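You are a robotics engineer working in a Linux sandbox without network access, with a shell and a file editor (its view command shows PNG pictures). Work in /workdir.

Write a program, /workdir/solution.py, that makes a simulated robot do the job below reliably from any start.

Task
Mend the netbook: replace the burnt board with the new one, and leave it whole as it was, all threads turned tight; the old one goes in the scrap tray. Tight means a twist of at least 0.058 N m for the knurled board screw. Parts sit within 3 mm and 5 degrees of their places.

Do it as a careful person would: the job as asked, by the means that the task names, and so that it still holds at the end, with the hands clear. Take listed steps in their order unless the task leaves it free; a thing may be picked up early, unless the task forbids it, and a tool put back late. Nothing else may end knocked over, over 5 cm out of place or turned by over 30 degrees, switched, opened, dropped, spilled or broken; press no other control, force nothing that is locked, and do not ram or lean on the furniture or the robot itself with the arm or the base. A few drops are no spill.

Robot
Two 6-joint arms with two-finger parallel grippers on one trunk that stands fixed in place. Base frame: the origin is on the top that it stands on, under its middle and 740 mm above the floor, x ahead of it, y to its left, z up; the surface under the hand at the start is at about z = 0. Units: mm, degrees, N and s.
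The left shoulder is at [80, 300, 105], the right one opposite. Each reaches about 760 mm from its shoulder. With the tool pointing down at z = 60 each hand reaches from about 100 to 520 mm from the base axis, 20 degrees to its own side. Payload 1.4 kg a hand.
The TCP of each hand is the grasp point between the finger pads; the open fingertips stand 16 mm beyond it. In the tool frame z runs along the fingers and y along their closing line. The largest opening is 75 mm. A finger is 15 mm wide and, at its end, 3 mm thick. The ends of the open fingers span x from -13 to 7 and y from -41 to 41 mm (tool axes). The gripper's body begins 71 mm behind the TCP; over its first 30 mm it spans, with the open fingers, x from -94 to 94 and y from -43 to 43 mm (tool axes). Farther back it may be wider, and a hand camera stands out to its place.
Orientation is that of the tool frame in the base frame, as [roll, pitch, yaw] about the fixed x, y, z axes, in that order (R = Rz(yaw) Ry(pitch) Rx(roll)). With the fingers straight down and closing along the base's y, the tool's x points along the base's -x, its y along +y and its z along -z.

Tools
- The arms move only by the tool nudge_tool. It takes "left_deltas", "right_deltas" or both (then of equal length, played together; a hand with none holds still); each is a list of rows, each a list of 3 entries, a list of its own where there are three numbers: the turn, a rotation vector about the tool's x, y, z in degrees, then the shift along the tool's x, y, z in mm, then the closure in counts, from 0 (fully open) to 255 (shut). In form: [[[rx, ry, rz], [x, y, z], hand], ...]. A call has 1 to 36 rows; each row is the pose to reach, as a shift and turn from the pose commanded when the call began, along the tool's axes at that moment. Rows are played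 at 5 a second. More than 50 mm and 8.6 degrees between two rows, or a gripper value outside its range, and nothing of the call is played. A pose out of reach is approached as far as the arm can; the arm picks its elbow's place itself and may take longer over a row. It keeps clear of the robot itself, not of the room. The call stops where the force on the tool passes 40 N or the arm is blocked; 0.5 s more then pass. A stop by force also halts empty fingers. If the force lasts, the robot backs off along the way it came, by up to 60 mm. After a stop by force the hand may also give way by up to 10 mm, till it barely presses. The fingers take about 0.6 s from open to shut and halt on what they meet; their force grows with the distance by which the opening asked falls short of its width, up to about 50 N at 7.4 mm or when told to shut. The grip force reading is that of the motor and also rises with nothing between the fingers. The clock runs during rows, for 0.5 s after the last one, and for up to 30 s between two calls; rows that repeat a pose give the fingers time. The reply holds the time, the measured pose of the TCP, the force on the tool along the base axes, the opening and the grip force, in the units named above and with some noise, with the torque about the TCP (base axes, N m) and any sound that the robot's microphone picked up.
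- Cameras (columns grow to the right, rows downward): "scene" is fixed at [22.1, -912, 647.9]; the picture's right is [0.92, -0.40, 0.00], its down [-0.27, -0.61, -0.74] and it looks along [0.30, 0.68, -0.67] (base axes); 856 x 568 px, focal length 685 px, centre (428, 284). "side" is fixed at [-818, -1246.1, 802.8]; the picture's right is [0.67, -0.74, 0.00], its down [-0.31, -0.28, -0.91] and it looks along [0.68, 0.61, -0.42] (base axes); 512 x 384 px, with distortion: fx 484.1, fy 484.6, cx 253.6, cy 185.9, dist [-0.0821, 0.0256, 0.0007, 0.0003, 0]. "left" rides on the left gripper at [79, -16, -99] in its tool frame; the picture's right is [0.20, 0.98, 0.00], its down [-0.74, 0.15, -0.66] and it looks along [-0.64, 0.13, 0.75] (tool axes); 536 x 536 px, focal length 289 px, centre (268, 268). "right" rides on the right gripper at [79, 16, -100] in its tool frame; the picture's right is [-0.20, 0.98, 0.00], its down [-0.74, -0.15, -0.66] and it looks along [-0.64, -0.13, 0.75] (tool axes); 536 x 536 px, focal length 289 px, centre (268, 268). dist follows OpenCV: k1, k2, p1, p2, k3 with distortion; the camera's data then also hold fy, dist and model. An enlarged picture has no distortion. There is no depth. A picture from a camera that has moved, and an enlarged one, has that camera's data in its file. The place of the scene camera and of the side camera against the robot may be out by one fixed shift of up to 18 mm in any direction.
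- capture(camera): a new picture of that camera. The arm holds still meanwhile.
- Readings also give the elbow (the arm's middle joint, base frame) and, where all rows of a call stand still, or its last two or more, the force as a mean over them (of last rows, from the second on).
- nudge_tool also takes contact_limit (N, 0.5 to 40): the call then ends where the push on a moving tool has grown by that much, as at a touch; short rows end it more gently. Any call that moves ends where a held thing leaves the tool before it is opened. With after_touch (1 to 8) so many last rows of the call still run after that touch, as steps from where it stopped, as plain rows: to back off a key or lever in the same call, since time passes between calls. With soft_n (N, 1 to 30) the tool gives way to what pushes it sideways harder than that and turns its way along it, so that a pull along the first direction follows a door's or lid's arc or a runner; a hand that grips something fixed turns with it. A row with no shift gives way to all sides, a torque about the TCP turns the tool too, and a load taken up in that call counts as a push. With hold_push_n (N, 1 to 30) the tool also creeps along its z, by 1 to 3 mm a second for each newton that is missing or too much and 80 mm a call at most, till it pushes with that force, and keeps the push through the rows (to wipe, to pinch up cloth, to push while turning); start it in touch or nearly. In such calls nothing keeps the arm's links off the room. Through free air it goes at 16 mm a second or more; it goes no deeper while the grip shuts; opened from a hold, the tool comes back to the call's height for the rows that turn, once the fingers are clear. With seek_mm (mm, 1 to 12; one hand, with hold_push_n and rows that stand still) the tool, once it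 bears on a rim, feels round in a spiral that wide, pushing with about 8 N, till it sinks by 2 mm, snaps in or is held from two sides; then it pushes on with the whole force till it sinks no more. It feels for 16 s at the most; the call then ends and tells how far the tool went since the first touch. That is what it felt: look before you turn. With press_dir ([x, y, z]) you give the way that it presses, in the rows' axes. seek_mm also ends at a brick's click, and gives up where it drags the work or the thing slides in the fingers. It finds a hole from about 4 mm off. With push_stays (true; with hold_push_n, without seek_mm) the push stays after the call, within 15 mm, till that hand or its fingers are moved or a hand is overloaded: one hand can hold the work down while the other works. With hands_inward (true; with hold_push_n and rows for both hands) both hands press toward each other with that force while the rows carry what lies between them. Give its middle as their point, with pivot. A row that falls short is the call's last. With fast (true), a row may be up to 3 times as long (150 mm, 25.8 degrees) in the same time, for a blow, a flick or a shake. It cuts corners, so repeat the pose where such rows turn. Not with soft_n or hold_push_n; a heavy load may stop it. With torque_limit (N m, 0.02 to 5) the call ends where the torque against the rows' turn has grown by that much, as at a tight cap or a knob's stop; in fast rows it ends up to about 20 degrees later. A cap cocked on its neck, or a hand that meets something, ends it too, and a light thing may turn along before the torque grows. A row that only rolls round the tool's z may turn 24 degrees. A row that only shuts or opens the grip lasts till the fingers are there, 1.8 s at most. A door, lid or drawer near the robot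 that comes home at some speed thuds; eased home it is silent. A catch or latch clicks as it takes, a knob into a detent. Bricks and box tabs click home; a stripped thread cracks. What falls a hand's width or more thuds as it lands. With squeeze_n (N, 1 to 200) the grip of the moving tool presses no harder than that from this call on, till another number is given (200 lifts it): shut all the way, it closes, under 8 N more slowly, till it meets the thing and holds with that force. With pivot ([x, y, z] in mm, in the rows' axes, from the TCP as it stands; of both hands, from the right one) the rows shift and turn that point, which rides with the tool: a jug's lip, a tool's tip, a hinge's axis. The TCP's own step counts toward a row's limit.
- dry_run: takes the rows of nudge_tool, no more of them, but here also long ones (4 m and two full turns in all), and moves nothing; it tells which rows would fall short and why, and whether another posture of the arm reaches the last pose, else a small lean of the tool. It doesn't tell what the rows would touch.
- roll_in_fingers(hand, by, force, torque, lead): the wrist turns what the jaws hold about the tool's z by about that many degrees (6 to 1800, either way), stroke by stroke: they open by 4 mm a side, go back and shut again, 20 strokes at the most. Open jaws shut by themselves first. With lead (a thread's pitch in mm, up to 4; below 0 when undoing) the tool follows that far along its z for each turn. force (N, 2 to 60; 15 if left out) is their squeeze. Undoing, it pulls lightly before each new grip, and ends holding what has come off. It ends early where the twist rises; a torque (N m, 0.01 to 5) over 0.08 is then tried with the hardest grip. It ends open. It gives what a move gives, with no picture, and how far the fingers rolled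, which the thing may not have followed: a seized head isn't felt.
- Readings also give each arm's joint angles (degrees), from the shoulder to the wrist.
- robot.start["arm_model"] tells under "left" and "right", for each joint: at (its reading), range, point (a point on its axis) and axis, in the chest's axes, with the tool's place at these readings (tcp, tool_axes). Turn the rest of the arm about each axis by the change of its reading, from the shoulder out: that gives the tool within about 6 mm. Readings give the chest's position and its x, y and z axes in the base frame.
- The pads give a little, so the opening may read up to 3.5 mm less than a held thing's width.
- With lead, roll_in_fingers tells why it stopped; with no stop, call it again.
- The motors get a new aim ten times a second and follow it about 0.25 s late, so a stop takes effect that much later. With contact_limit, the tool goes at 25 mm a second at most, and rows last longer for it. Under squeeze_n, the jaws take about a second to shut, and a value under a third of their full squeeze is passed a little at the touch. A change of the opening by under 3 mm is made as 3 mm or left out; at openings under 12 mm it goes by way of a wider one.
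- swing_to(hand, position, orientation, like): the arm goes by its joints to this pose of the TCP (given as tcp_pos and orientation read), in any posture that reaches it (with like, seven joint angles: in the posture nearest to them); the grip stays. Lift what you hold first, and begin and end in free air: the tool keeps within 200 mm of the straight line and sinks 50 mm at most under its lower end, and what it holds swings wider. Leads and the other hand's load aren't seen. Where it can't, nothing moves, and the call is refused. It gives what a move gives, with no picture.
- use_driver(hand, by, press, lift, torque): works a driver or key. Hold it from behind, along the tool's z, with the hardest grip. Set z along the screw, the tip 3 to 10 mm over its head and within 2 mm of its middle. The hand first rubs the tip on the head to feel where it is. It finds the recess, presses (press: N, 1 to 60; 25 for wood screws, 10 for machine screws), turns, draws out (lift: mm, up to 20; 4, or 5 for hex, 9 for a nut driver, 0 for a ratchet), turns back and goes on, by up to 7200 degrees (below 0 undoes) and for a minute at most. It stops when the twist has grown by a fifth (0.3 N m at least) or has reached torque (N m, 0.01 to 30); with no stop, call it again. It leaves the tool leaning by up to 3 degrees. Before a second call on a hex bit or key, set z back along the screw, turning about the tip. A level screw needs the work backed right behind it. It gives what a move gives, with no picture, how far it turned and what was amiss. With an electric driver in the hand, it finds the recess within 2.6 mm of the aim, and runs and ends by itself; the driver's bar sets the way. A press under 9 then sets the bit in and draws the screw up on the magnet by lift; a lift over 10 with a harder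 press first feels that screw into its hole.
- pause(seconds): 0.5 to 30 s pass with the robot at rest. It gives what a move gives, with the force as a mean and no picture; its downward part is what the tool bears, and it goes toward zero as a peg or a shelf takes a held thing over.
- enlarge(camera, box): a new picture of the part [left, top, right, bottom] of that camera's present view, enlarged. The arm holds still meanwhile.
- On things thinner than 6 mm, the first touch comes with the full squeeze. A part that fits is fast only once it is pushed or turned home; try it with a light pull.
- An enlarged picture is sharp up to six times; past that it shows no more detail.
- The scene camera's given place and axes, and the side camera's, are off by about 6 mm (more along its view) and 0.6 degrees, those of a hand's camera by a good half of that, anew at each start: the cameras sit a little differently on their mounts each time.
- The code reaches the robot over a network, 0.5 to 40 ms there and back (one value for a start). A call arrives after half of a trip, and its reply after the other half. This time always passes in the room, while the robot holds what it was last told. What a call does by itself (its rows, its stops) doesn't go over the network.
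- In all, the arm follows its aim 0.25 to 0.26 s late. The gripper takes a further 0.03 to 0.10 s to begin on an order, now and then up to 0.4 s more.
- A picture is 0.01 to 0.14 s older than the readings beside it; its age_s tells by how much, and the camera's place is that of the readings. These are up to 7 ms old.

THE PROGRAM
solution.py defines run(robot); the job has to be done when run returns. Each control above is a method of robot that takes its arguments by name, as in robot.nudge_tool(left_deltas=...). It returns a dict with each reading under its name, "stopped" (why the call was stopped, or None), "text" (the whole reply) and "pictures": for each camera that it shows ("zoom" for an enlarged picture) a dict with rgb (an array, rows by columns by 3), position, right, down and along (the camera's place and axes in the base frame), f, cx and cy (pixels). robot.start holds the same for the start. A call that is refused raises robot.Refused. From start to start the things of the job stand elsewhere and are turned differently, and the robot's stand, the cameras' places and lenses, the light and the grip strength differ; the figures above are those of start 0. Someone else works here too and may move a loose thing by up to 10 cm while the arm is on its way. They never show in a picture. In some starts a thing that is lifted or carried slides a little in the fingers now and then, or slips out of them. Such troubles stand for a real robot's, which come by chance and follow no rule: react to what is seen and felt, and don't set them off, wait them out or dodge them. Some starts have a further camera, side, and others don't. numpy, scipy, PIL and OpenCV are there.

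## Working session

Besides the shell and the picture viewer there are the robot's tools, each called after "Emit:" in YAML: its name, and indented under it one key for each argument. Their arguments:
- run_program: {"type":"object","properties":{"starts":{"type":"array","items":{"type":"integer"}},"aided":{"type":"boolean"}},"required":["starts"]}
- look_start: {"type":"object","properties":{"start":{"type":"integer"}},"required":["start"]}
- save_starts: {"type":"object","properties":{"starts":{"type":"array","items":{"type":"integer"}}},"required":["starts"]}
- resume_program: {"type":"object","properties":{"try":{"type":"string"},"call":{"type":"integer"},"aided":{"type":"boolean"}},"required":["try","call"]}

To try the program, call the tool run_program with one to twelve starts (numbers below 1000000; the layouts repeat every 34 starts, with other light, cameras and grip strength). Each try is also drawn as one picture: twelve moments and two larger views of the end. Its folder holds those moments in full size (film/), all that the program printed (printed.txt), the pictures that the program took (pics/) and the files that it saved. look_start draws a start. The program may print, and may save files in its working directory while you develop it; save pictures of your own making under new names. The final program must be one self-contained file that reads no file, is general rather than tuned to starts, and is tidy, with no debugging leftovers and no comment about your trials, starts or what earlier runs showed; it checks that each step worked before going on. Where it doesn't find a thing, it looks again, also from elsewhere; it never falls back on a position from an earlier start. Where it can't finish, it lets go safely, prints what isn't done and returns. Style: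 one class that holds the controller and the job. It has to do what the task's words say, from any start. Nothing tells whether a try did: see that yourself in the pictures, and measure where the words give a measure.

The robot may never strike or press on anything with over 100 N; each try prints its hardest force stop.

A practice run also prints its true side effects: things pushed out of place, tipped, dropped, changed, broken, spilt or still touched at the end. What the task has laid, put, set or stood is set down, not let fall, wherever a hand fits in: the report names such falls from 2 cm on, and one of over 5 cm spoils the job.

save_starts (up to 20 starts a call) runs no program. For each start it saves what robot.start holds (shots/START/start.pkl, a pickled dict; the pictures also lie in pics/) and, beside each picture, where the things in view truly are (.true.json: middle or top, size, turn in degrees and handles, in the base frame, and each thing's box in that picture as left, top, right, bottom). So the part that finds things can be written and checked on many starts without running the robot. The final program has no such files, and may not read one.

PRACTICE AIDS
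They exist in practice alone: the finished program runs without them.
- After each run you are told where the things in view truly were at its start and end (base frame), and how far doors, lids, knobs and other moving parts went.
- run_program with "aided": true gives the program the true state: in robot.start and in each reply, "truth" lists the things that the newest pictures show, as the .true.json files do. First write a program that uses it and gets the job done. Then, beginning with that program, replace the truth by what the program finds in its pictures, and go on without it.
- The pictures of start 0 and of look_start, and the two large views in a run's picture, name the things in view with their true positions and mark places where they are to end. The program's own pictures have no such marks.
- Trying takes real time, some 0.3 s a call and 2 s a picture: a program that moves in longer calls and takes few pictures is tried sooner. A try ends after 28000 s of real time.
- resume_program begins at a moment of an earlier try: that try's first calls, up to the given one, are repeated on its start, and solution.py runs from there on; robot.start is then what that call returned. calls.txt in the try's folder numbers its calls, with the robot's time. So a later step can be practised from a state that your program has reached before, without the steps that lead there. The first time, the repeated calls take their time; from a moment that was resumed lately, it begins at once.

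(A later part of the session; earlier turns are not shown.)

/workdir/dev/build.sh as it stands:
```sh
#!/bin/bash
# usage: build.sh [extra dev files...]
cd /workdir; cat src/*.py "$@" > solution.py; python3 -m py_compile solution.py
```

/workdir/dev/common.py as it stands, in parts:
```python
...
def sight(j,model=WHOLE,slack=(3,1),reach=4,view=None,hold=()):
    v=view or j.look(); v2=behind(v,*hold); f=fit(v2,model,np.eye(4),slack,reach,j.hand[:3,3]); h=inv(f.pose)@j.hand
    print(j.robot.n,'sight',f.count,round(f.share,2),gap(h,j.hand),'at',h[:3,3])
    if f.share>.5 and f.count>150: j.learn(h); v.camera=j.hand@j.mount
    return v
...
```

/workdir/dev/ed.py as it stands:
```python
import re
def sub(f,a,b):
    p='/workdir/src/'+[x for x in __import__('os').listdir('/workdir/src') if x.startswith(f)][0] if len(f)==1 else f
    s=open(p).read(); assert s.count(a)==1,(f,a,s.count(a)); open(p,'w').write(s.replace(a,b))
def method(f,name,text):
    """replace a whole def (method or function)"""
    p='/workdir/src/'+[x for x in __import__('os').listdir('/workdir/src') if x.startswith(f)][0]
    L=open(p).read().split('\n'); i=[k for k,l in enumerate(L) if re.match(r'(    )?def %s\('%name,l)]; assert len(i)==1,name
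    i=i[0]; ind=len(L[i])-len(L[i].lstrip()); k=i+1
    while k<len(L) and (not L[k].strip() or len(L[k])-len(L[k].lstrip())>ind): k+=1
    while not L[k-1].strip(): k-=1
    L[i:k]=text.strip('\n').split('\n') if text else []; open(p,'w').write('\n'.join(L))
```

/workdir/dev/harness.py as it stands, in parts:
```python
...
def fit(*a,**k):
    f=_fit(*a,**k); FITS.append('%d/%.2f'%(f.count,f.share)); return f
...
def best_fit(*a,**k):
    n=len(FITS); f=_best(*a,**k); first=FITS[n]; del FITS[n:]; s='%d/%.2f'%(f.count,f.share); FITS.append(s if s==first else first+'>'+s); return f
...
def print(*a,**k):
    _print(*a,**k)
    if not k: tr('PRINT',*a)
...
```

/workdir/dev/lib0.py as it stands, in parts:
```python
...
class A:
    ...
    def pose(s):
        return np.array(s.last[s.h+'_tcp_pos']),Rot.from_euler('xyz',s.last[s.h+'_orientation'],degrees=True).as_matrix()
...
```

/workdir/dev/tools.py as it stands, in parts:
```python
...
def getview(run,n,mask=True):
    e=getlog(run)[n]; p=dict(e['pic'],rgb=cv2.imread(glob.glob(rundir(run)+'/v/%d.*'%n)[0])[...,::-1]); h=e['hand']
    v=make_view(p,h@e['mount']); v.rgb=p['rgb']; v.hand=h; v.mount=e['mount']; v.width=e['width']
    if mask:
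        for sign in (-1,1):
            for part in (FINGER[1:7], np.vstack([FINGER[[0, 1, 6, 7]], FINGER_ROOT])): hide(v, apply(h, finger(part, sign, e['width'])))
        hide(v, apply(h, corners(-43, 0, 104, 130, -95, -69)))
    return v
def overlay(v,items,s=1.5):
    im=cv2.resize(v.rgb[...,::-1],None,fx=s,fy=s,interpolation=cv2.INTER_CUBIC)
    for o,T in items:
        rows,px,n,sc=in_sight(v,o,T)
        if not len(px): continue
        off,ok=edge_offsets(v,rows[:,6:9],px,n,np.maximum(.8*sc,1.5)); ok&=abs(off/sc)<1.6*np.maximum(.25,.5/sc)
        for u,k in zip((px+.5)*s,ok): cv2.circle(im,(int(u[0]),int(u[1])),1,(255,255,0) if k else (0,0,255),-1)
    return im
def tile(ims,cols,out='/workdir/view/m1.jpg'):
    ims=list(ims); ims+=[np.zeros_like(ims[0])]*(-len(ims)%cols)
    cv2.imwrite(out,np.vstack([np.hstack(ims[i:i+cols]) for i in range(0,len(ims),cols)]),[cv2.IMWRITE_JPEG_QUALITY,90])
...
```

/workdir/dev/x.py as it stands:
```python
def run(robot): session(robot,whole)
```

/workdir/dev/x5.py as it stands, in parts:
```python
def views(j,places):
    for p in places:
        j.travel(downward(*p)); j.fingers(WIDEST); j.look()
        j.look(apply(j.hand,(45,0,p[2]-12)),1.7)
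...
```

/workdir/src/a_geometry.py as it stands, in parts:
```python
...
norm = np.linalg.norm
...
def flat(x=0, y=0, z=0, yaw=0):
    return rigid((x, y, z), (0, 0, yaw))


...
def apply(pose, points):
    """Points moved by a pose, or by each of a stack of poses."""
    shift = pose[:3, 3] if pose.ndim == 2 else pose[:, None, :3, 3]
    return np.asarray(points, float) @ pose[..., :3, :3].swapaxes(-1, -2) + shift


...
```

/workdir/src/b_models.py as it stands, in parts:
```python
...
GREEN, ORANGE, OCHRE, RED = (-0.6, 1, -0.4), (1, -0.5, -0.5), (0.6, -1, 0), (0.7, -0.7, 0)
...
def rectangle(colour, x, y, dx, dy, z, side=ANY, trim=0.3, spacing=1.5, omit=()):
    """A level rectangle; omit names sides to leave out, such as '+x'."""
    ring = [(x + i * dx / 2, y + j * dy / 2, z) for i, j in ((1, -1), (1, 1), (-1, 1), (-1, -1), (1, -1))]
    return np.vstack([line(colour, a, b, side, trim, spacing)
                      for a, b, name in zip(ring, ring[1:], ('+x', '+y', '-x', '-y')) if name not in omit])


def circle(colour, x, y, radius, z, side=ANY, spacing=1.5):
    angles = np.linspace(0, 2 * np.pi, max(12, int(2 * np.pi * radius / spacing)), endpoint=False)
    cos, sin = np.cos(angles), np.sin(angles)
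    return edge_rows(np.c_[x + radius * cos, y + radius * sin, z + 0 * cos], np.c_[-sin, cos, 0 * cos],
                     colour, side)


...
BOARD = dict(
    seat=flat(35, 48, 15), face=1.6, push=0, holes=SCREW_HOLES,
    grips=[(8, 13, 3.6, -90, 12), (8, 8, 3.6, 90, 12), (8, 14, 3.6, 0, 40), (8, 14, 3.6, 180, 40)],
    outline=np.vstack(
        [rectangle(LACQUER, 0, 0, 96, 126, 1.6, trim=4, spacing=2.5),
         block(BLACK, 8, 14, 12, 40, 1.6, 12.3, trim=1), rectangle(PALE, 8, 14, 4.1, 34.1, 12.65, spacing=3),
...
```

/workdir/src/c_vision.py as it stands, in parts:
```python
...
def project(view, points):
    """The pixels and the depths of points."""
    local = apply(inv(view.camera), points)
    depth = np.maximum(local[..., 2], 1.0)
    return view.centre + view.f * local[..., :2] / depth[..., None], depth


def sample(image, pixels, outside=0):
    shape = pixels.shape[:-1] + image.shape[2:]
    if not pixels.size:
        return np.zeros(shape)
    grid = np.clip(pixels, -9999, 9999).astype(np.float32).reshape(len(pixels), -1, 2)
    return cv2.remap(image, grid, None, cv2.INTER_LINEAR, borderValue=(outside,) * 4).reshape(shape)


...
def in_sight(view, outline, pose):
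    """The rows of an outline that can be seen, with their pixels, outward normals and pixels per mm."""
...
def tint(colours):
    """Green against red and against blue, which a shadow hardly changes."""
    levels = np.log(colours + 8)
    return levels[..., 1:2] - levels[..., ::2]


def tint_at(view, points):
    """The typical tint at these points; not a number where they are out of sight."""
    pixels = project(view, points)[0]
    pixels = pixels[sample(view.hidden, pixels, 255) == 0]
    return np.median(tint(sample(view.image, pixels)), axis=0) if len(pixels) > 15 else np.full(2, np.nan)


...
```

```bash
cd /workdir; python3 - <<'E'
exec(open('dev/tools.py').read())
ims=[]
for n in (48,50,81):
    v=getview('030_start253',n); f=best_fit(v,BOARD['outline'],flat(210.6,292,2.3,-149),(6,5),4)
    pts=apply(f.pose, [(x, y, 1.6) for x in (-33, -16) for y in range(15, 28)]); px=project(v,pts)[0]
    print(n,f.count,f.share,f.pose[:3,3],tint_at(v,pts),(sample(v.hidden,px,255)==0).sum())
    im=overlay(v,[(BOARD['outline'],f.pose)],1)
    for u in px: cv2.circle(im,(int(u[0]),int(u[1])),1,(255,0,255),-1)
    ims.append(im)
tile(ims,3)
E
```

```text
48 369 0.8163716814159292 [210.7  292.7    2.46] [0.66 0.37] 26
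50 378 0.8362831858407079 [211.2  292.51   3.7 ] [0.12 0.29] 26
81 377 0.834070796460177 [210.05 294.42   3.84] [0.11 0.27] 26
```

View /workdir/view/m1.jpg

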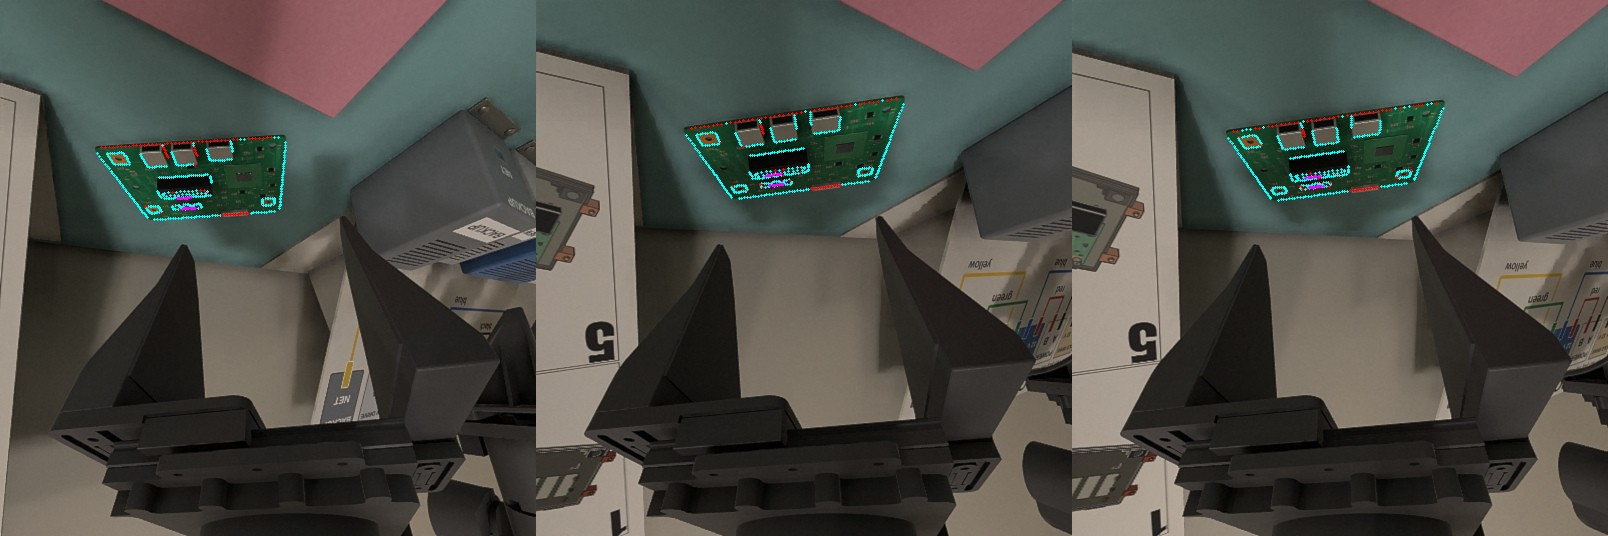

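```bash
cd /workdir; cat > dev/colour.py <<'E'
exec(open('dev/tools.py').read())
out=[]
for d in sorted(glob.glob('runs/02[5689]_*')+glob.glob('runs/030_*')):
    run=d[5:]; L=open(d+'/trace.txt').read().split('\n'); new=None; views=[]
    for l in L:
        m=re.match(r'(\d+) +spot ',l)
        if m and int(m[1]) not in views: views.append(int(m[1]))
        m=re.match(r'(\d+) +spot new board True .*\[(.*)\]',l)
        if m: p=np.array(m[2].split(),float); new=flat(*p[:3],p[4])
        if ' hold ' in l: break
    for n in views[:30]:
        v=getview(run,n)
        for name,pose in (('new',new),('burnt',BOARD['seat'])):
            if len(in_sight(v,BOARD['outline'],pose)[0])<130: continue
            f=fit(v,BOARD['outline'],pose,(6,5),6)
            if f.share>.6 and f.count>113:
                pts=apply(f.pose,np.mgrid[-46:48:2,-60:62:2,1.6:2].reshape(3,-1).T); px=project(v,pts)[0]
                t=tint(sample(v.image,px)); t[sample(v.hidden,px,255)>0]=np.nan
                ray=v.camera[:3,3]-apply(f.pose,(-24,21,0))
                out.append((name,run,n,t.reshape(47,61,2),norm(ray[:2])/ray[2]))
pickle.dump(out,open('dev/colour.pkl','wb'))
E
python3 dev/colour.py; python3 - <<'E'
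import pickle,numpy as np,warnings
warnings.simplefilter('ignore'); np.set_printoptions(precision=2,suppress=True,linewidth=200)
O=pickle.load(open('/workdir/dev/colour.pkl','rb'))
B=np.nanmedian([o[3][...,0] for o in O if o[0]=='burnt' and o[4]<1],axis=0); print((B[0:24:2,28:54:2]*10).round().astype(int))
x,y=np.mgrid[-46:48:2,-60:62:2]
for R in (12,14,16):
  k=np.hypot(x+24.5,y-21)<R
  for q in (15,25,50,75,85):
    print(R,q,*[(n,np.percentile([np.nanpercentile(o[3][k,0],q) for o in O if o[0]==n and np.isfinite(o[3][k,0]).mean()>.7],[0,2,50,98,100])) for n in ('new','burnt')])
print(len(O))
E
```

```text
[[ 9  9  8  9  9  9  8  9  9  9  9  9  8]
 [ 4  6  9 10  9  8  6  5  4 10  9  9  2]
 [ 8  9  9  9  8  4  2  2  3  5  2  7  8]
 [10 10 10 10  7  3 -1 -2 -1  1  3  7  9]
 [ 8 10  9  8  5 -1 -3 -3 -3 -2  1  5  8]
 [10 10  7  3  0 -1  0 -1  0  0  0  3  8]
 [ 9  3  5  3  0 -1  0  0  0  0  2  3  8]
 [ 4  8  8  4 -1 -2 -1 -2 -2  0  5  7  8]
 [ 9  8  5  5  0 -2 -3 -3 -1  2  6  8  8]
 [10  9  4  5  0  1  0 -1  3  6  5  3  8]
 [ 4  7  9  7  5  5  4  5  3  8  8  6  9]
 [ 9 10  7  7  8  9  9  9  9  8  8  8  8]]
12 15 ('new', array([-0.05, -0.04,  0.02,  0.13,  0.17])) ('burnt', array([-0.37, -0.35, -0.26, -0.19, -0.18]))
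12 25 ('new', array([-0.04,  0.  ,  0.13,  0.21,  0.26])) ('burnt', array([-0.31, -0.3 , -0.21, -0.11, -0.1 ]))
12 50 ('new', array([0.06, 0.15, 0.6 , 0.85, 0.97])) ('burnt', array([-0.15, -0.14, -0.07,  0.02,  0.02]))
12 75 ('new', array([0.15, 0.28, 0.88, 1.06, 1.07])) ('burnt', array([-0.06, -0.06, -0.01,  0.06,  0.06]))
12 85 ('new', array([0.22, 0.32, 0.91, 1.12, 1.13])) ('burnt', array([-0.03, -0.03,  0.02,  0.08,  0.08]))
14 15 ('new', array([-0.06, -0.05,  0.06,  0.16,  0.19])) ('burnt', array([-0.34, -0.33, -0.23, -0.15, -0.15]))
14 25 ('new', array([-0.04, -0.  ,  0.22,  0.41,  0.44])) ('burnt', array([-0.25, -0.25, -0.18, -0.1 , -0.09]))
14 50 ('new', array([0.07, 0.16, 0.75, 0.93, 0.97])) ('burnt', array([-0.1 , -0.1 , -0.04,  0.03,  0.03]))
14 75 ('new', array([0.18, 0.3 , 0.89, 1.08, 1.1 ])) ('burnt', array([-0.03, -0.03,  0.03,  0.09,  0.09]))
14 85 ('new', array([0.26, 0.36, 0.93, 1.12, 1.16])) ('burnt', array([0.11, 0.11, 0.17, 0.26, 0.26]))
16 15 ('new', array([-0.07, -0.06,  0.12,  0.2 ,  0.24])) ('burnt', array([-0.3 , -0.3 , -0.21, -0.12, -0.1 ]))
16 25 ('new', array([-0.03,  0.01,  0.34,  0.52,  0.55])) ('burnt', array([-0.21, -0.2 , -0.14, -0.04, -0.04]))
16 50 ('new', array([0.08, 0.19, 0.8 , 0.97, 1.  ])) ('burnt', array([-0.06, -0.06, -0.02,  0.05,  0.05]))
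16 75 ('new', array([0.22, 0.36, 0.9 , 1.09, 1.12])) ('burnt', array([0.13, 0.13, 0.19, 0.27, 0.28]))
16 85 ('new', array([0.33, 0.42, 0.94, 1.13, 1.17])) ('burnt', array([0.3 , 0.3 , 0.37, 0.43, 0.44]))
283
```

```bash
cd /workdir; python3 - <<'E'
import pickle,numpy as np,warnings
warnings.simplefilter('ignore'); np.set_printoptions(precision=2,suppress=True,linewidth=200)
O=pickle.load(open('/workdir/dev/colour.pkl','rb'))
x,y=np.mgrid[-46:48:2,-60:62:2]
for k in ((x>=-38)&(x<=-14)&(y>=12)&(y<=30),(x>=-38)&(x<=-12)&(y>=10)&(y<=32)):
    k2=(x>=-38)&(x<=-14)&(y>=-30)&(y<=-10)
    for f in (lambda t:np.nanmean(t[k]),lambda t:np.nanmean(t[k])/np.nanmean(t)):
        print(*[(n,np.percentile([f(o[3][...,0]) for o in O if o[0]==n and np.isfinite(o[3][k,0]).mean()>.7],[0,2,10,50,98,100])) for n in ('new','burnt')])
print(sorted((round(float(np.nanmean(o[3][k,0])),2),o[1],o[2],round(o[4],1)) for o in O if o[0]=='new' and np.isfinite(o[3][k,0]).mean()>.7)[:8])
E
```

```text
('new', array([0.12, 0.18, 0.45, 0.6 , 0.74, 0.75])) ('burnt', array([-0.08, -0.08, -0.07, -0.02,  0.05,  0.05]))
('new', array([0.33, 0.47, 0.88, 1.  , 1.2 , 1.26])) ('burnt', array([-0.18, -0.18, -0.16, -0.04,  0.09,  0.1 ]))
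('new', array([0.11, 0.16, 0.46, 0.61, 0.76, 0.77])) ('burnt', array([-0.04, -0.04, -0.02,  0.02,  0.09,  0.09]))
('new', array([0.3 , 0.42, 0.9 , 1.03, 1.22, 1.27])) ('burnt', array([-0.09, -0.08, -0.06,  0.05,  0.17,  0.17]))
[(0.11, '025_start167', 24, np.float64(2.3)), (0.11, '030_start253', 16, np.float64(2.2)), (0.11, '030_start253', 46, np.float64(2.2)), (0.15, '030_start253', 81, np.float64(2.0)), (0.17, '030_start253', 50, np.float64(1.9)), (0.21, '025_start167', 33, np.float64(1.9)), (0.22, '025_start167', 35, np.float64(1.9)), (0.3, '025_start167', 16, np.float64(1.6))]
```

```bash
cd /workdir; python3 - <<'E'
exec(open('/workdir/dev/ed.py').read())
method('c','tint_at','''
def tint_at(view, points, average=np.mean):
    """The average tint at these points; not a number where most of them are out of sight."""
    pixels = project(view, points)[0]
    pixels = pixels[sample(view.hidden, pixels, 255) == 0]
    return average(tint(sample(view.image, pixels)), axis=0) if len(pixels) > 0.3 * len(points) else np.full(2, np.nan)
''')
method('e','looks_like','''
    def looks_like(self, view, item, pose):
        """The tray is red, and only the new board is as green round its three power chips as elsewhere."""
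        if item is self.tray:
            walls = apply(pose, rectangle(RED, 0, 0, 124, 150, 14)[:, :3])
            against_red, against_blue = tint_at(view, walls, np.median)
            return against_red < -0.5 and against_blue < 0.4
        if item is self.new or item is self.burnt:
            chips, whole = (tint_at(view, apply(pose, grid.reshape(3, -1).T))[0]
                            for grid in (np.mgrid[-38:-13:2, 12:31:2, 1.6:2], np.mgrid[-46:47:4, -60:61:4, 1.6:2]))
            return chips > 0.23 * whole > 0 if item is self.new else chips < 0.23 * whole
        return True
''')
E
dev/build.sh dev/harness.py dev/x.py; awk 'length>120{print FILENAME": "FNR": "length}' src/*.py
```

```text
(no output)
```

Emit:
run_program:
  starts: [246,257,287,273,290,305]

```text
start 246: the program ran to its end; ended at 630 s after 591 calls; force stops 0; side effects: none; picture: runs/031_start246/film.png
truly, at the start (base frame, mm): new board middle [204.0, -110.0, 18.0], turned 131.0 degrees; knurled board screw middle [303.0, -267.0, 19.0], turned -90.0 degrees; knurled board screw middle [236.0, -267.0, 19.0], turned -90.0 degrees; knurled board screw middle [236.0, -372.0, 19.0], turned -90.0 degrees; netbook cooler middle [282.0, -403.0, 20.0], turned -90.0 degrees; netbook battery middle [189.0, -357.0, 18.0], turned -90.0 degrees; burnt board middle [266.0, -319.0, 21.0], turned -90.0 degrees; scrap top [237.0, -627.0, 4.0], turned -96.0 degrees; wiring chart middle [503.0, 275.0, 133.0], turned -90.0 degrees; scrap tray middle [237.0, -627.0, 13.0], turned -96.0 degrees; red power plug middle [192.0, 123.0, 6.0], turned 180.0 degrees; yellow network plug middle [227.0, 67.0, 7.0], turned 180.0 degrees; netbook leaflet middle [494.0, -429.0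, 133.0], turned -88.0 degrees; black power plug middle [122.0, 118.0, 6.0], turned 180.0 degrees; green data plug middle [157.0, 63.0, 5.0], turned 180.0 degrees; blue data plug middle [87.0, 73.0, 5.0], turned 180.0 degrees
truly, at the end (base frame, mm): new board middle [266.0, -320.0, 21.0], turned -90.0 degrees; knurled board screw middle [192.0, -106.0, 15.0], turned -68.0 degrees; knurled board screw middle [236.0, -267.0, 22.0], turned 127.0 degrees; knurled board screw middle [192.0, -75.0, 15.0], turned -34.0 degrees; netbook cooler middle [-139.0, -554.0, 8.0], turned 66.0 degrees; netbook battery middle [-7.0, -604.0, 8.0], turned -75.0 degrees; burnt board middle [235.0, -627.0, 10.0], turned -96.0 degrees; scrap top [237.0, -627.0, 4.0], turned -96.0 degrees; wiring chart middle [503.0, 275.0, 133.0], turned -90.0 degrees; foam pad middle [306.0, -101.0, 5.0], turned -85.0 degrees; red power plug middle [192.0, 123.0, 6.0], turned 180.0 degrees; yellow network plug middle [227.0, 67.0, 7.0], turned 180.0 degrees; netbook leaflet middle [494.0, -429.0, 133.0], turned -88.0 degrees; green data plug middle [157.0, 63.0, 5.0], turned 180.0 degrees; black power plug middle [122.0, 118.0, 6.0], turned 180.0 degrees; scrap tray middle [237.0, -627.0, 13.0], turned -96.0 degrees
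Trouble in tightening the first screw: a pose is out of reach.
Trouble in tightening the first screw: a pose is out of reach.
Trouble in tightening the first screw: a pose is out of reach.
Trouble in tightening the first screw: a pose is out of reach.
Trouble in tightening the first screw: a pose is out of reach.
Trouble in tightening the first screw: a pose is out of reach.
GAVE UP at tightening the first screw
real time 524 cpu 41

start 257: the program ran to its end; ended at 574 s after 532 calls; force stops 0; side effects: none; picture: runs/031_start257/film.png
truly, at the start (base frame, mm): new board middle [304.0, 10.0, 18.0], turned 20.0 degrees; knurled board screw middle [353.0, -167.0, 19.0], turned -90.0 degrees; knurled board screw middle [286.0, -167.0, 19.0], turned -90.0 degrees; knurled board screw middle [286.0, -272.0, 19.0], turned -90.0 degrees; netbook cooler middle [332.0, -303.0, 20.0], turned -90.0 degrees; netbook battery middle [239.0, -257.0, 18.0], turned -90.0 degrees; burnt board middle [316.0, -219.0, 21.0], turned -90.0 degrees; scrap top [220.0, -520.0, 4.0], turned -85.0 degrees; netbook leaflet middle [542.0, -285.0, 133.0], turned -90.0 degrees; wiring chart middle [553.0, 375.0, 133.0], turned -90.0 degrees; yellow network plug middle [277.0, 167.0, 7.0], turned 180.0 degrees; scrap tray middle [220.0, -520.0, 13.0], turned -85.0 degrees; foam pad middle [334.0, -18.0, 5.0], turned -85.0 degrees
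truly, at the end (base frame, mm): new board middle [61.0, -579.0, 6.0], turned 179.0 degrees; knurled board screw middle [243.0, -5.0, 15.0], turned -78.0 degrees; knurled board screw middle [242.0, -35.0, 15.0], turned -91.0 degrees; knurled board screw middle [313.0, -144.0, 17.0], turned 3.0 degrees; netbook cooler middle [161.0, -56.0, 8.0], turned 84.0 degrees; netbook battery middle [-62.0, -556.0, 8.0], turned -89.0 degrees; burnt board middle [316.0, -220.0, 21.0], turned -90.0 degrees; scrap top [220.0, -520.0, 4.0], turned -85.0 degrees; foam pad middle [334.0, -18.0, 5.0], turned -85.0 degrees; green data plug middle [207.0, 163.0, 5.0], turned 180.0 degrees; yellow network plug middle [277.0, 167.0, 7.0], turned 180.0 degrees; wiring chart middle [553.0, 375.0, 133.0], turned -90.0 degrees; red power plug middle [242.0, 223.0, 6.0], turned 180.0 degrees; netbook leaflet middle [542.0, -285.0, 133.0], turned -90.0 degrees
Trouble in storing the third screw: the third screw slipped out of the fingers.
Trouble in storing the third screw: the third screw does not stand in its hole.
Trouble in storing the third screw: the third screw does not stand in its hole.
Trouble in storing the third screw: the third screw does not stand in its hole.
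Trouble in storing the third screw: the third screw does not stand in its hole.
Trouble in storing the third screw: the third screw does not stand in its hole.
GAVE UP at storing the third screw
real time 462 cpu 34

start 287: the program ran to its end; ended at 1117 s after 1040 calls; force stops 0; side effects: none; picture: runs/031_start287/film.png
truly, at the start (base frame, mm): new board middle [493.0, 21.0, 6.0], turned 121.0 degrees; knurled board screw middle [353.0, -167.0, 19.0], turned -90.0 degrees; knurled board screw middle [286.0, -167.0, 19.0], turned -90.0 degrees; knurled board screw middle [286.0, -272.0, 19.0], turned -90.0 degrees; netbook cooler middle [332.0, -303.0, 20.0], turned -90.0 degrees; netbook battery middle [239.0, -257.0, 18.0], turned -90.0 degrees; burnt board middle [316.0, -219.0, 21.0], turned -90.0 degrees; scrap top [338.0, -534.0, 4.0], turned -96.0 degrees; netbook leaflet middle [549.0, -291.0, 133.0], turned -89.0 degrees; wiring chart middle [553.0, 375.0, 133.0], turned -90.0 degrees; red power plug middle [242.0, 223.0, 6.0], turned 180.0 degrees; yellow network plug middle [277.0, 167.0, 7.0], turned 180.0 degrees; green data plug middle [207.0, 163.0, 5.0], turned 180.0 degrees; black power plug middle [172.0, 218.0, 6.0], turned 180.0 degrees; scrap tray middle [338.0, -534.0, 13.0], turned -96.0 degrees; blue data plug middle [137.0, 173.0, 5.0], turned 180.0 degrees
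truly, at the end (base frame, mm): new board middle [317.0, -220.0, 21.0], turned -90.0 degrees; knurled board screw middle [353.0, -168.0, 19.0], turned -169.0 degrees; knurled board screw middle [286.0, -168.0, 19.0], turned -172.0 degrees; knurled board screw middle [286.0, -271.0, 19.0], turned -178.0 degrees; netbook cooler middle [332.0, -303.0, 20.0], turned -90.0 degrees; netbook battery middle [238.0, -258.0, 18.0], turned -90.0 degrees; burnt board middle [340.0, -537.0, 10.0], turned -96.0 degrees; scrap top [338.0, -534.0, 4.0], turned -96.0 degrees; wiring chart middle [553.0, 375.0, 133.0], turned -90.0 degrees; red power plug middle [242.0, 223.0, 6.0], turned 180.0 degrees; yellow network plug middle [277.0, 167.0, 7.0], turned 180.0 degrees; netbook leaflet middle [549.0, -291.0, 133.0], turned -89.0 degrees; green data plug middle [207.0, 163.0, 5.0], turned 180.0 degrees; black power plug middle [172.0, 218.0, 6.0], turned 180.0 degrees; foam pad middle [337.0, -5.0, 5.0], turned -90.0 degrees; scrap tray middle [338.0, -534.0, 13.0], turned -96.0 degrees
mended; twists [0.103, 0.101, 0.114]
real time 903 cpu 64

start 273: the program ran to its end; ended at 1113 s after 1005 calls; force stops 0; side effects: none; picture: runs/031_start273/film.png
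truly, at the start (base frame, mm): new board middle [288.0, 55.0, 17.0], turned 157.0 degrees; knurled board screw middle [353.0, -167.0, 19.0], turned -90.0 degrees; knurled board screw middle [286.0, -167.0, 19.0], turned -90.0 degrees; knurled board screw middle [286.0, -272.0, 19.0], turned -90.0 degrees; netbook cooler middle [332.0, -303.0, 20.0], turned -90.0 degrees; netbook battery middle [239.0, -257.0, 18.0], turned -90.0 degrees; burnt board middle [316.0, -219.0, 21.0], turned -90.0 degrees; scrap top [238.0, -520.0, 4.0], turned -76.0 degrees; netbook leaflet middle [532.0, -240.0, 133.0], turned -89.0 degrees; wiring chart middle [553.0, 375.0, 133.0], turned -90.0 degrees; red power plug middle [242.0, 223.0, 6.0], turned 180.0 degrees; yellow network plug middle [277.0, 167.0, 7.0], turned 180.0 degrees; green data plug middle [207.0, 163.0, 5.0], turned 180.0 degrees; black power plug middle [172.0, 218.0, 6.0], turned 180.0 degrees; scrap tray middle [238.0, -520.0, 13.0], turned -76.0 degrees; foam pad middle [338.0, -21.0, 5.0], turned -116.0 degrees
truly, at the end (base frame, mm): new board middle [316.0, -219.0, 21.0], turned -90.0 degrees; knurled board screw middle [353.0, -167.0, 19.0], turned -171.0 degrees; knurled board screw middle [286.0, -168.0, 19.0], turned 179.0 degrees; knurled board screw middle [286.0, -271.0, 19.0], turned -173.0 degrees; netbook cooler middle [332.0, -303.0, 20.0], turned -90.0 degrees; netbook battery middle [238.0, -258.0, 18.0], turned -90.0 degrees; burnt board middle [237.0, -520.0, 10.0], turned -76.0 degrees; scrap top [239.0, -520.0, 4.0], turned -76.0 degrees; wiring chart middle [553.0, 375.0, 133.0], turned -90.0 degrees; red power plug middle [242.0, 223.0, 6.0], turned 180.0 degrees; yellow network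 plug middle [277.0, 167.0, 7.0], turned 180.0 degrees; netbook leaflet middle [532.0, -240.0, 133.0], turned -89.0 degrees; green data plug middle [207.0, 163.0, 5.0], turned 180.0 degrees; black power plug middle [172.0, 218.0, 6.0], turned 180.0 degrees; foam pad middle [338.0, -21.0, 5.0], turned -116.0 degrees; scrap tray middle [239.0, -520.0, 13.0], turned -76.0 degrees
mended; twists [0.113, 0.097, 0.094]
real time 893 cpu 62

start 290: the program ran to its end; ended at 1163 s after 963 calls; force stops 0; side effects: none; picture: runs/031_start290/film.png
truly, at the start (base frame, mm): new board middle [310.0, 38.0, 18.0], turned 35.0 degrees; knurled board screw middle [403.0, -167.0, 19.0], turned -90.0 degrees; knurled board screw middle [336.0, -167.0, 19.0], turned -90.0 degrees; knurled board screw middle [336.0, -272.0, 19.0], turned -90.0 degrees; netbook cooler middle [382.0, -303.0, 20.0], turned -90.0 degrees; netbook battery middle [289.0, -257.0, 18.0], turned -90.0 degrees; burnt board middle [366.0, -219.0, 21.0], turned -90.0 degrees; scrap top [375.0, -516.0, 4.0], turned -95.0 degrees; yellow network plug middle [327.0, 167.0, 7.0], turned 180.0 degrees; netbook leaflet middle [587.0, -305.0, 133.0], turned -89.0 degrees; wiring chart middle [603.0, 375.0, 133.0], turned -90.0 degrees; green data plug middle [257.0, 163.0, 5.0], turned 180.0 degrees; scrap tray middle [375.0, -516.0, 13.0], turned -95.0 degrees; foam pad middle [390.0, -8.0, 5.0], turned -91.0 degrees
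truly, at the end (base frame, mm): new board middle [367.0, -219.0, 21.0], turned -90.0 degrees; knurled board screw middle [403.0, -167.0, 19.0], turned 175.0 degrees; knurled board screw middle [336.0, -167.0, 19.0], turned -172.0 degrees; knurled board screw middle [336.0, -271.0, 19.0], turned -176.0 degrees; netbook cooler middle [382.0, -303.0, 20.0], turned -90.0 degrees; netbook battery middle [159.0, -518.0, 8.0], turned -177.0 degrees; burnt board middle [376.0, -516.0, 10.0], turned -95.0 degrees; scrap top [375.0, -516.0, 4.0], turned -95.0 degrees; yellow network plug middle [327.0, 167.0, 7.0], turned 180.0 degrees; wiring chart middle [603.0, 375.0, 133.0], turned -90.0 degrees; green data plug middle [257.0, 163.0, 5.0], turned 180.0 degrees; scrap tray middle [375.0, -516.0, 13.0], turned -95.0 degrees; foam pad middle [390.0, -8.0, 5.0], turned -91.0 degrees
Trouble in fitting the new board: the new board slipped out of the fingers.
Trouble in fitting the battery: the battery is not where it was last seen.
Trouble in fitting the battery: a pose is out of reach.
Trouble in fitting the battery: the battery is not where it was last seen.
Trouble in fitting the battery: the battery is not where it was last seen.
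Trouble in fitting the battery: the battery is not where it was last seen.
Trouble in fitting the battery: the battery is not where it was last seen.
GAVE UP at fitting the battery
Trouble in withdrawing: a pose is out of reach.
Trouble in withdrawing: a pose is out of reach.
Trouble in withdrawing: a pose is out of reach.
Trouble in withdrawing: a pose is out of reach.
Trouble in withdrawing: a pose is out of reach.
Trouble in withdrawing: a pose is out of reach.
real time 926 cpu 74

start 305: the program ran to its end; ended at 198 s after 156 calls; force stops 0; side effects: nb scrap tipped; picture: runs/031_start305/film.png
truly, at the start (base frame, mm): new board middle [466.0, 37.0, 13.0], turned 84.0 degrees; knurled board screw middle [403.0, -167.0, 19.0], turned -90.0 degrees; knurled board screw middle [336.0, -167.0, 19.0], turned -90.0 degrees; knurled board screw middle [336.0, -272.0, 19.0], turned -90.0 degrees; netbook cooler middle [382.0, -303.0, 20.0], turned -90.0 degrees; netbook battery middle [289.0, -257.0, 18.0], turned -90.0 degrees; burnt board middle [366.0, -219.0, 21.0], turned -90.0 degrees; scrap top [353.0, -546.0, 4.0], turned -86.0 degrees; red power plug middle [292.0, 223.0, 6.0], turned 180.0 degrees; netbook leaflet middle [581.0, -272.0, 133.0], turned -90.0 degrees; yellow network plug middle [327.0, 167.0, 7.0], turned 180.0 degrees; wiring chart middle [603.0, 375.0, 133.0], turned -90.0 degrees; black power plug middle [222.0, 218.0, 6.0], turned 180.0 degrees; green data plug middle [257.0, 163.0, 5.0], turned 180.0 degrees; blue data plug middle [187.0, 173.0, 5.0], turned 180.0 degrees; scrap tray middle [353.0, -546.0, 13.0], turned -86.0 degrees
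truly, at the end (base frame, mm): new board middle [-13.0, -582.0, 6.0], turned -179.0 degrees; netbook cooler middle [382.0, -303.0, 20.0], turned -90.0 degrees; netbook battery middle [289.0, -257.0, 18.0], turned -90.0 degrees; burnt board middle [366.0, -219.0, 21.0], turned -90.0 degrees; scrap top [308.0, -769.0, -418.0], turned 125.0 degrees; yellow network plug middle [327.0, 167.0, 7.0], turned 180.0 degrees; wiring chart middle [603.0, 375.0, 133.0], turned -90.0 degrees; black power plug middle [222.0, 218.0, 6.0], turned 180.0 degrees; green data plug middle [257.0, 163.0, 5.0], turned 180.0 degrees; blue data plug middle [187.0, 173.0, 5.0], turned 180.0 degrees; foam pad middle [389.0, -25.0, 5.0], turned -85.0 degrees
Trouble in clearing the screw rack: the new board slipped out of the fingers.
Trouble in clearing the screw rack: the new board is not where it was last seen.
Trouble in clearing the screw rack: the new board is not where it was last seen.
Trouble in clearing the screw rack: the new board is not where it was last seen.
Trouble in clearing the screw rack: the new board is not where it was last seen.
Trouble in clearing the screw rack: the new board is not where it was last seen.
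GAVE UP at clearing the screw rack
real time 173 cpu 45
```

```bash
cd /workdir; ls; wc -l src/*; ls runs | tail -20
```

```text
__pycache__
dev
pics
runs
shots
solution.py
src
start0
view
   79 src/a_geometry.py
  149 src/b_models.py
  189 src/c_vision.py
  251 src/d_control.py
  164 src/e_looking.py
  192 src/f_handling.py
  214 src/g_screws.py
  105 src/h_job.py
 1343 total
029_start234
029_start237
030_start240
030_start243
030_start246
030_start247
030_start249
030_start251
030_start253
030_start254
030_start256
030_start257
030_start258
030_start260
031_start246
031_start257
031_start273
031_start287
031_start290
031_start305
```

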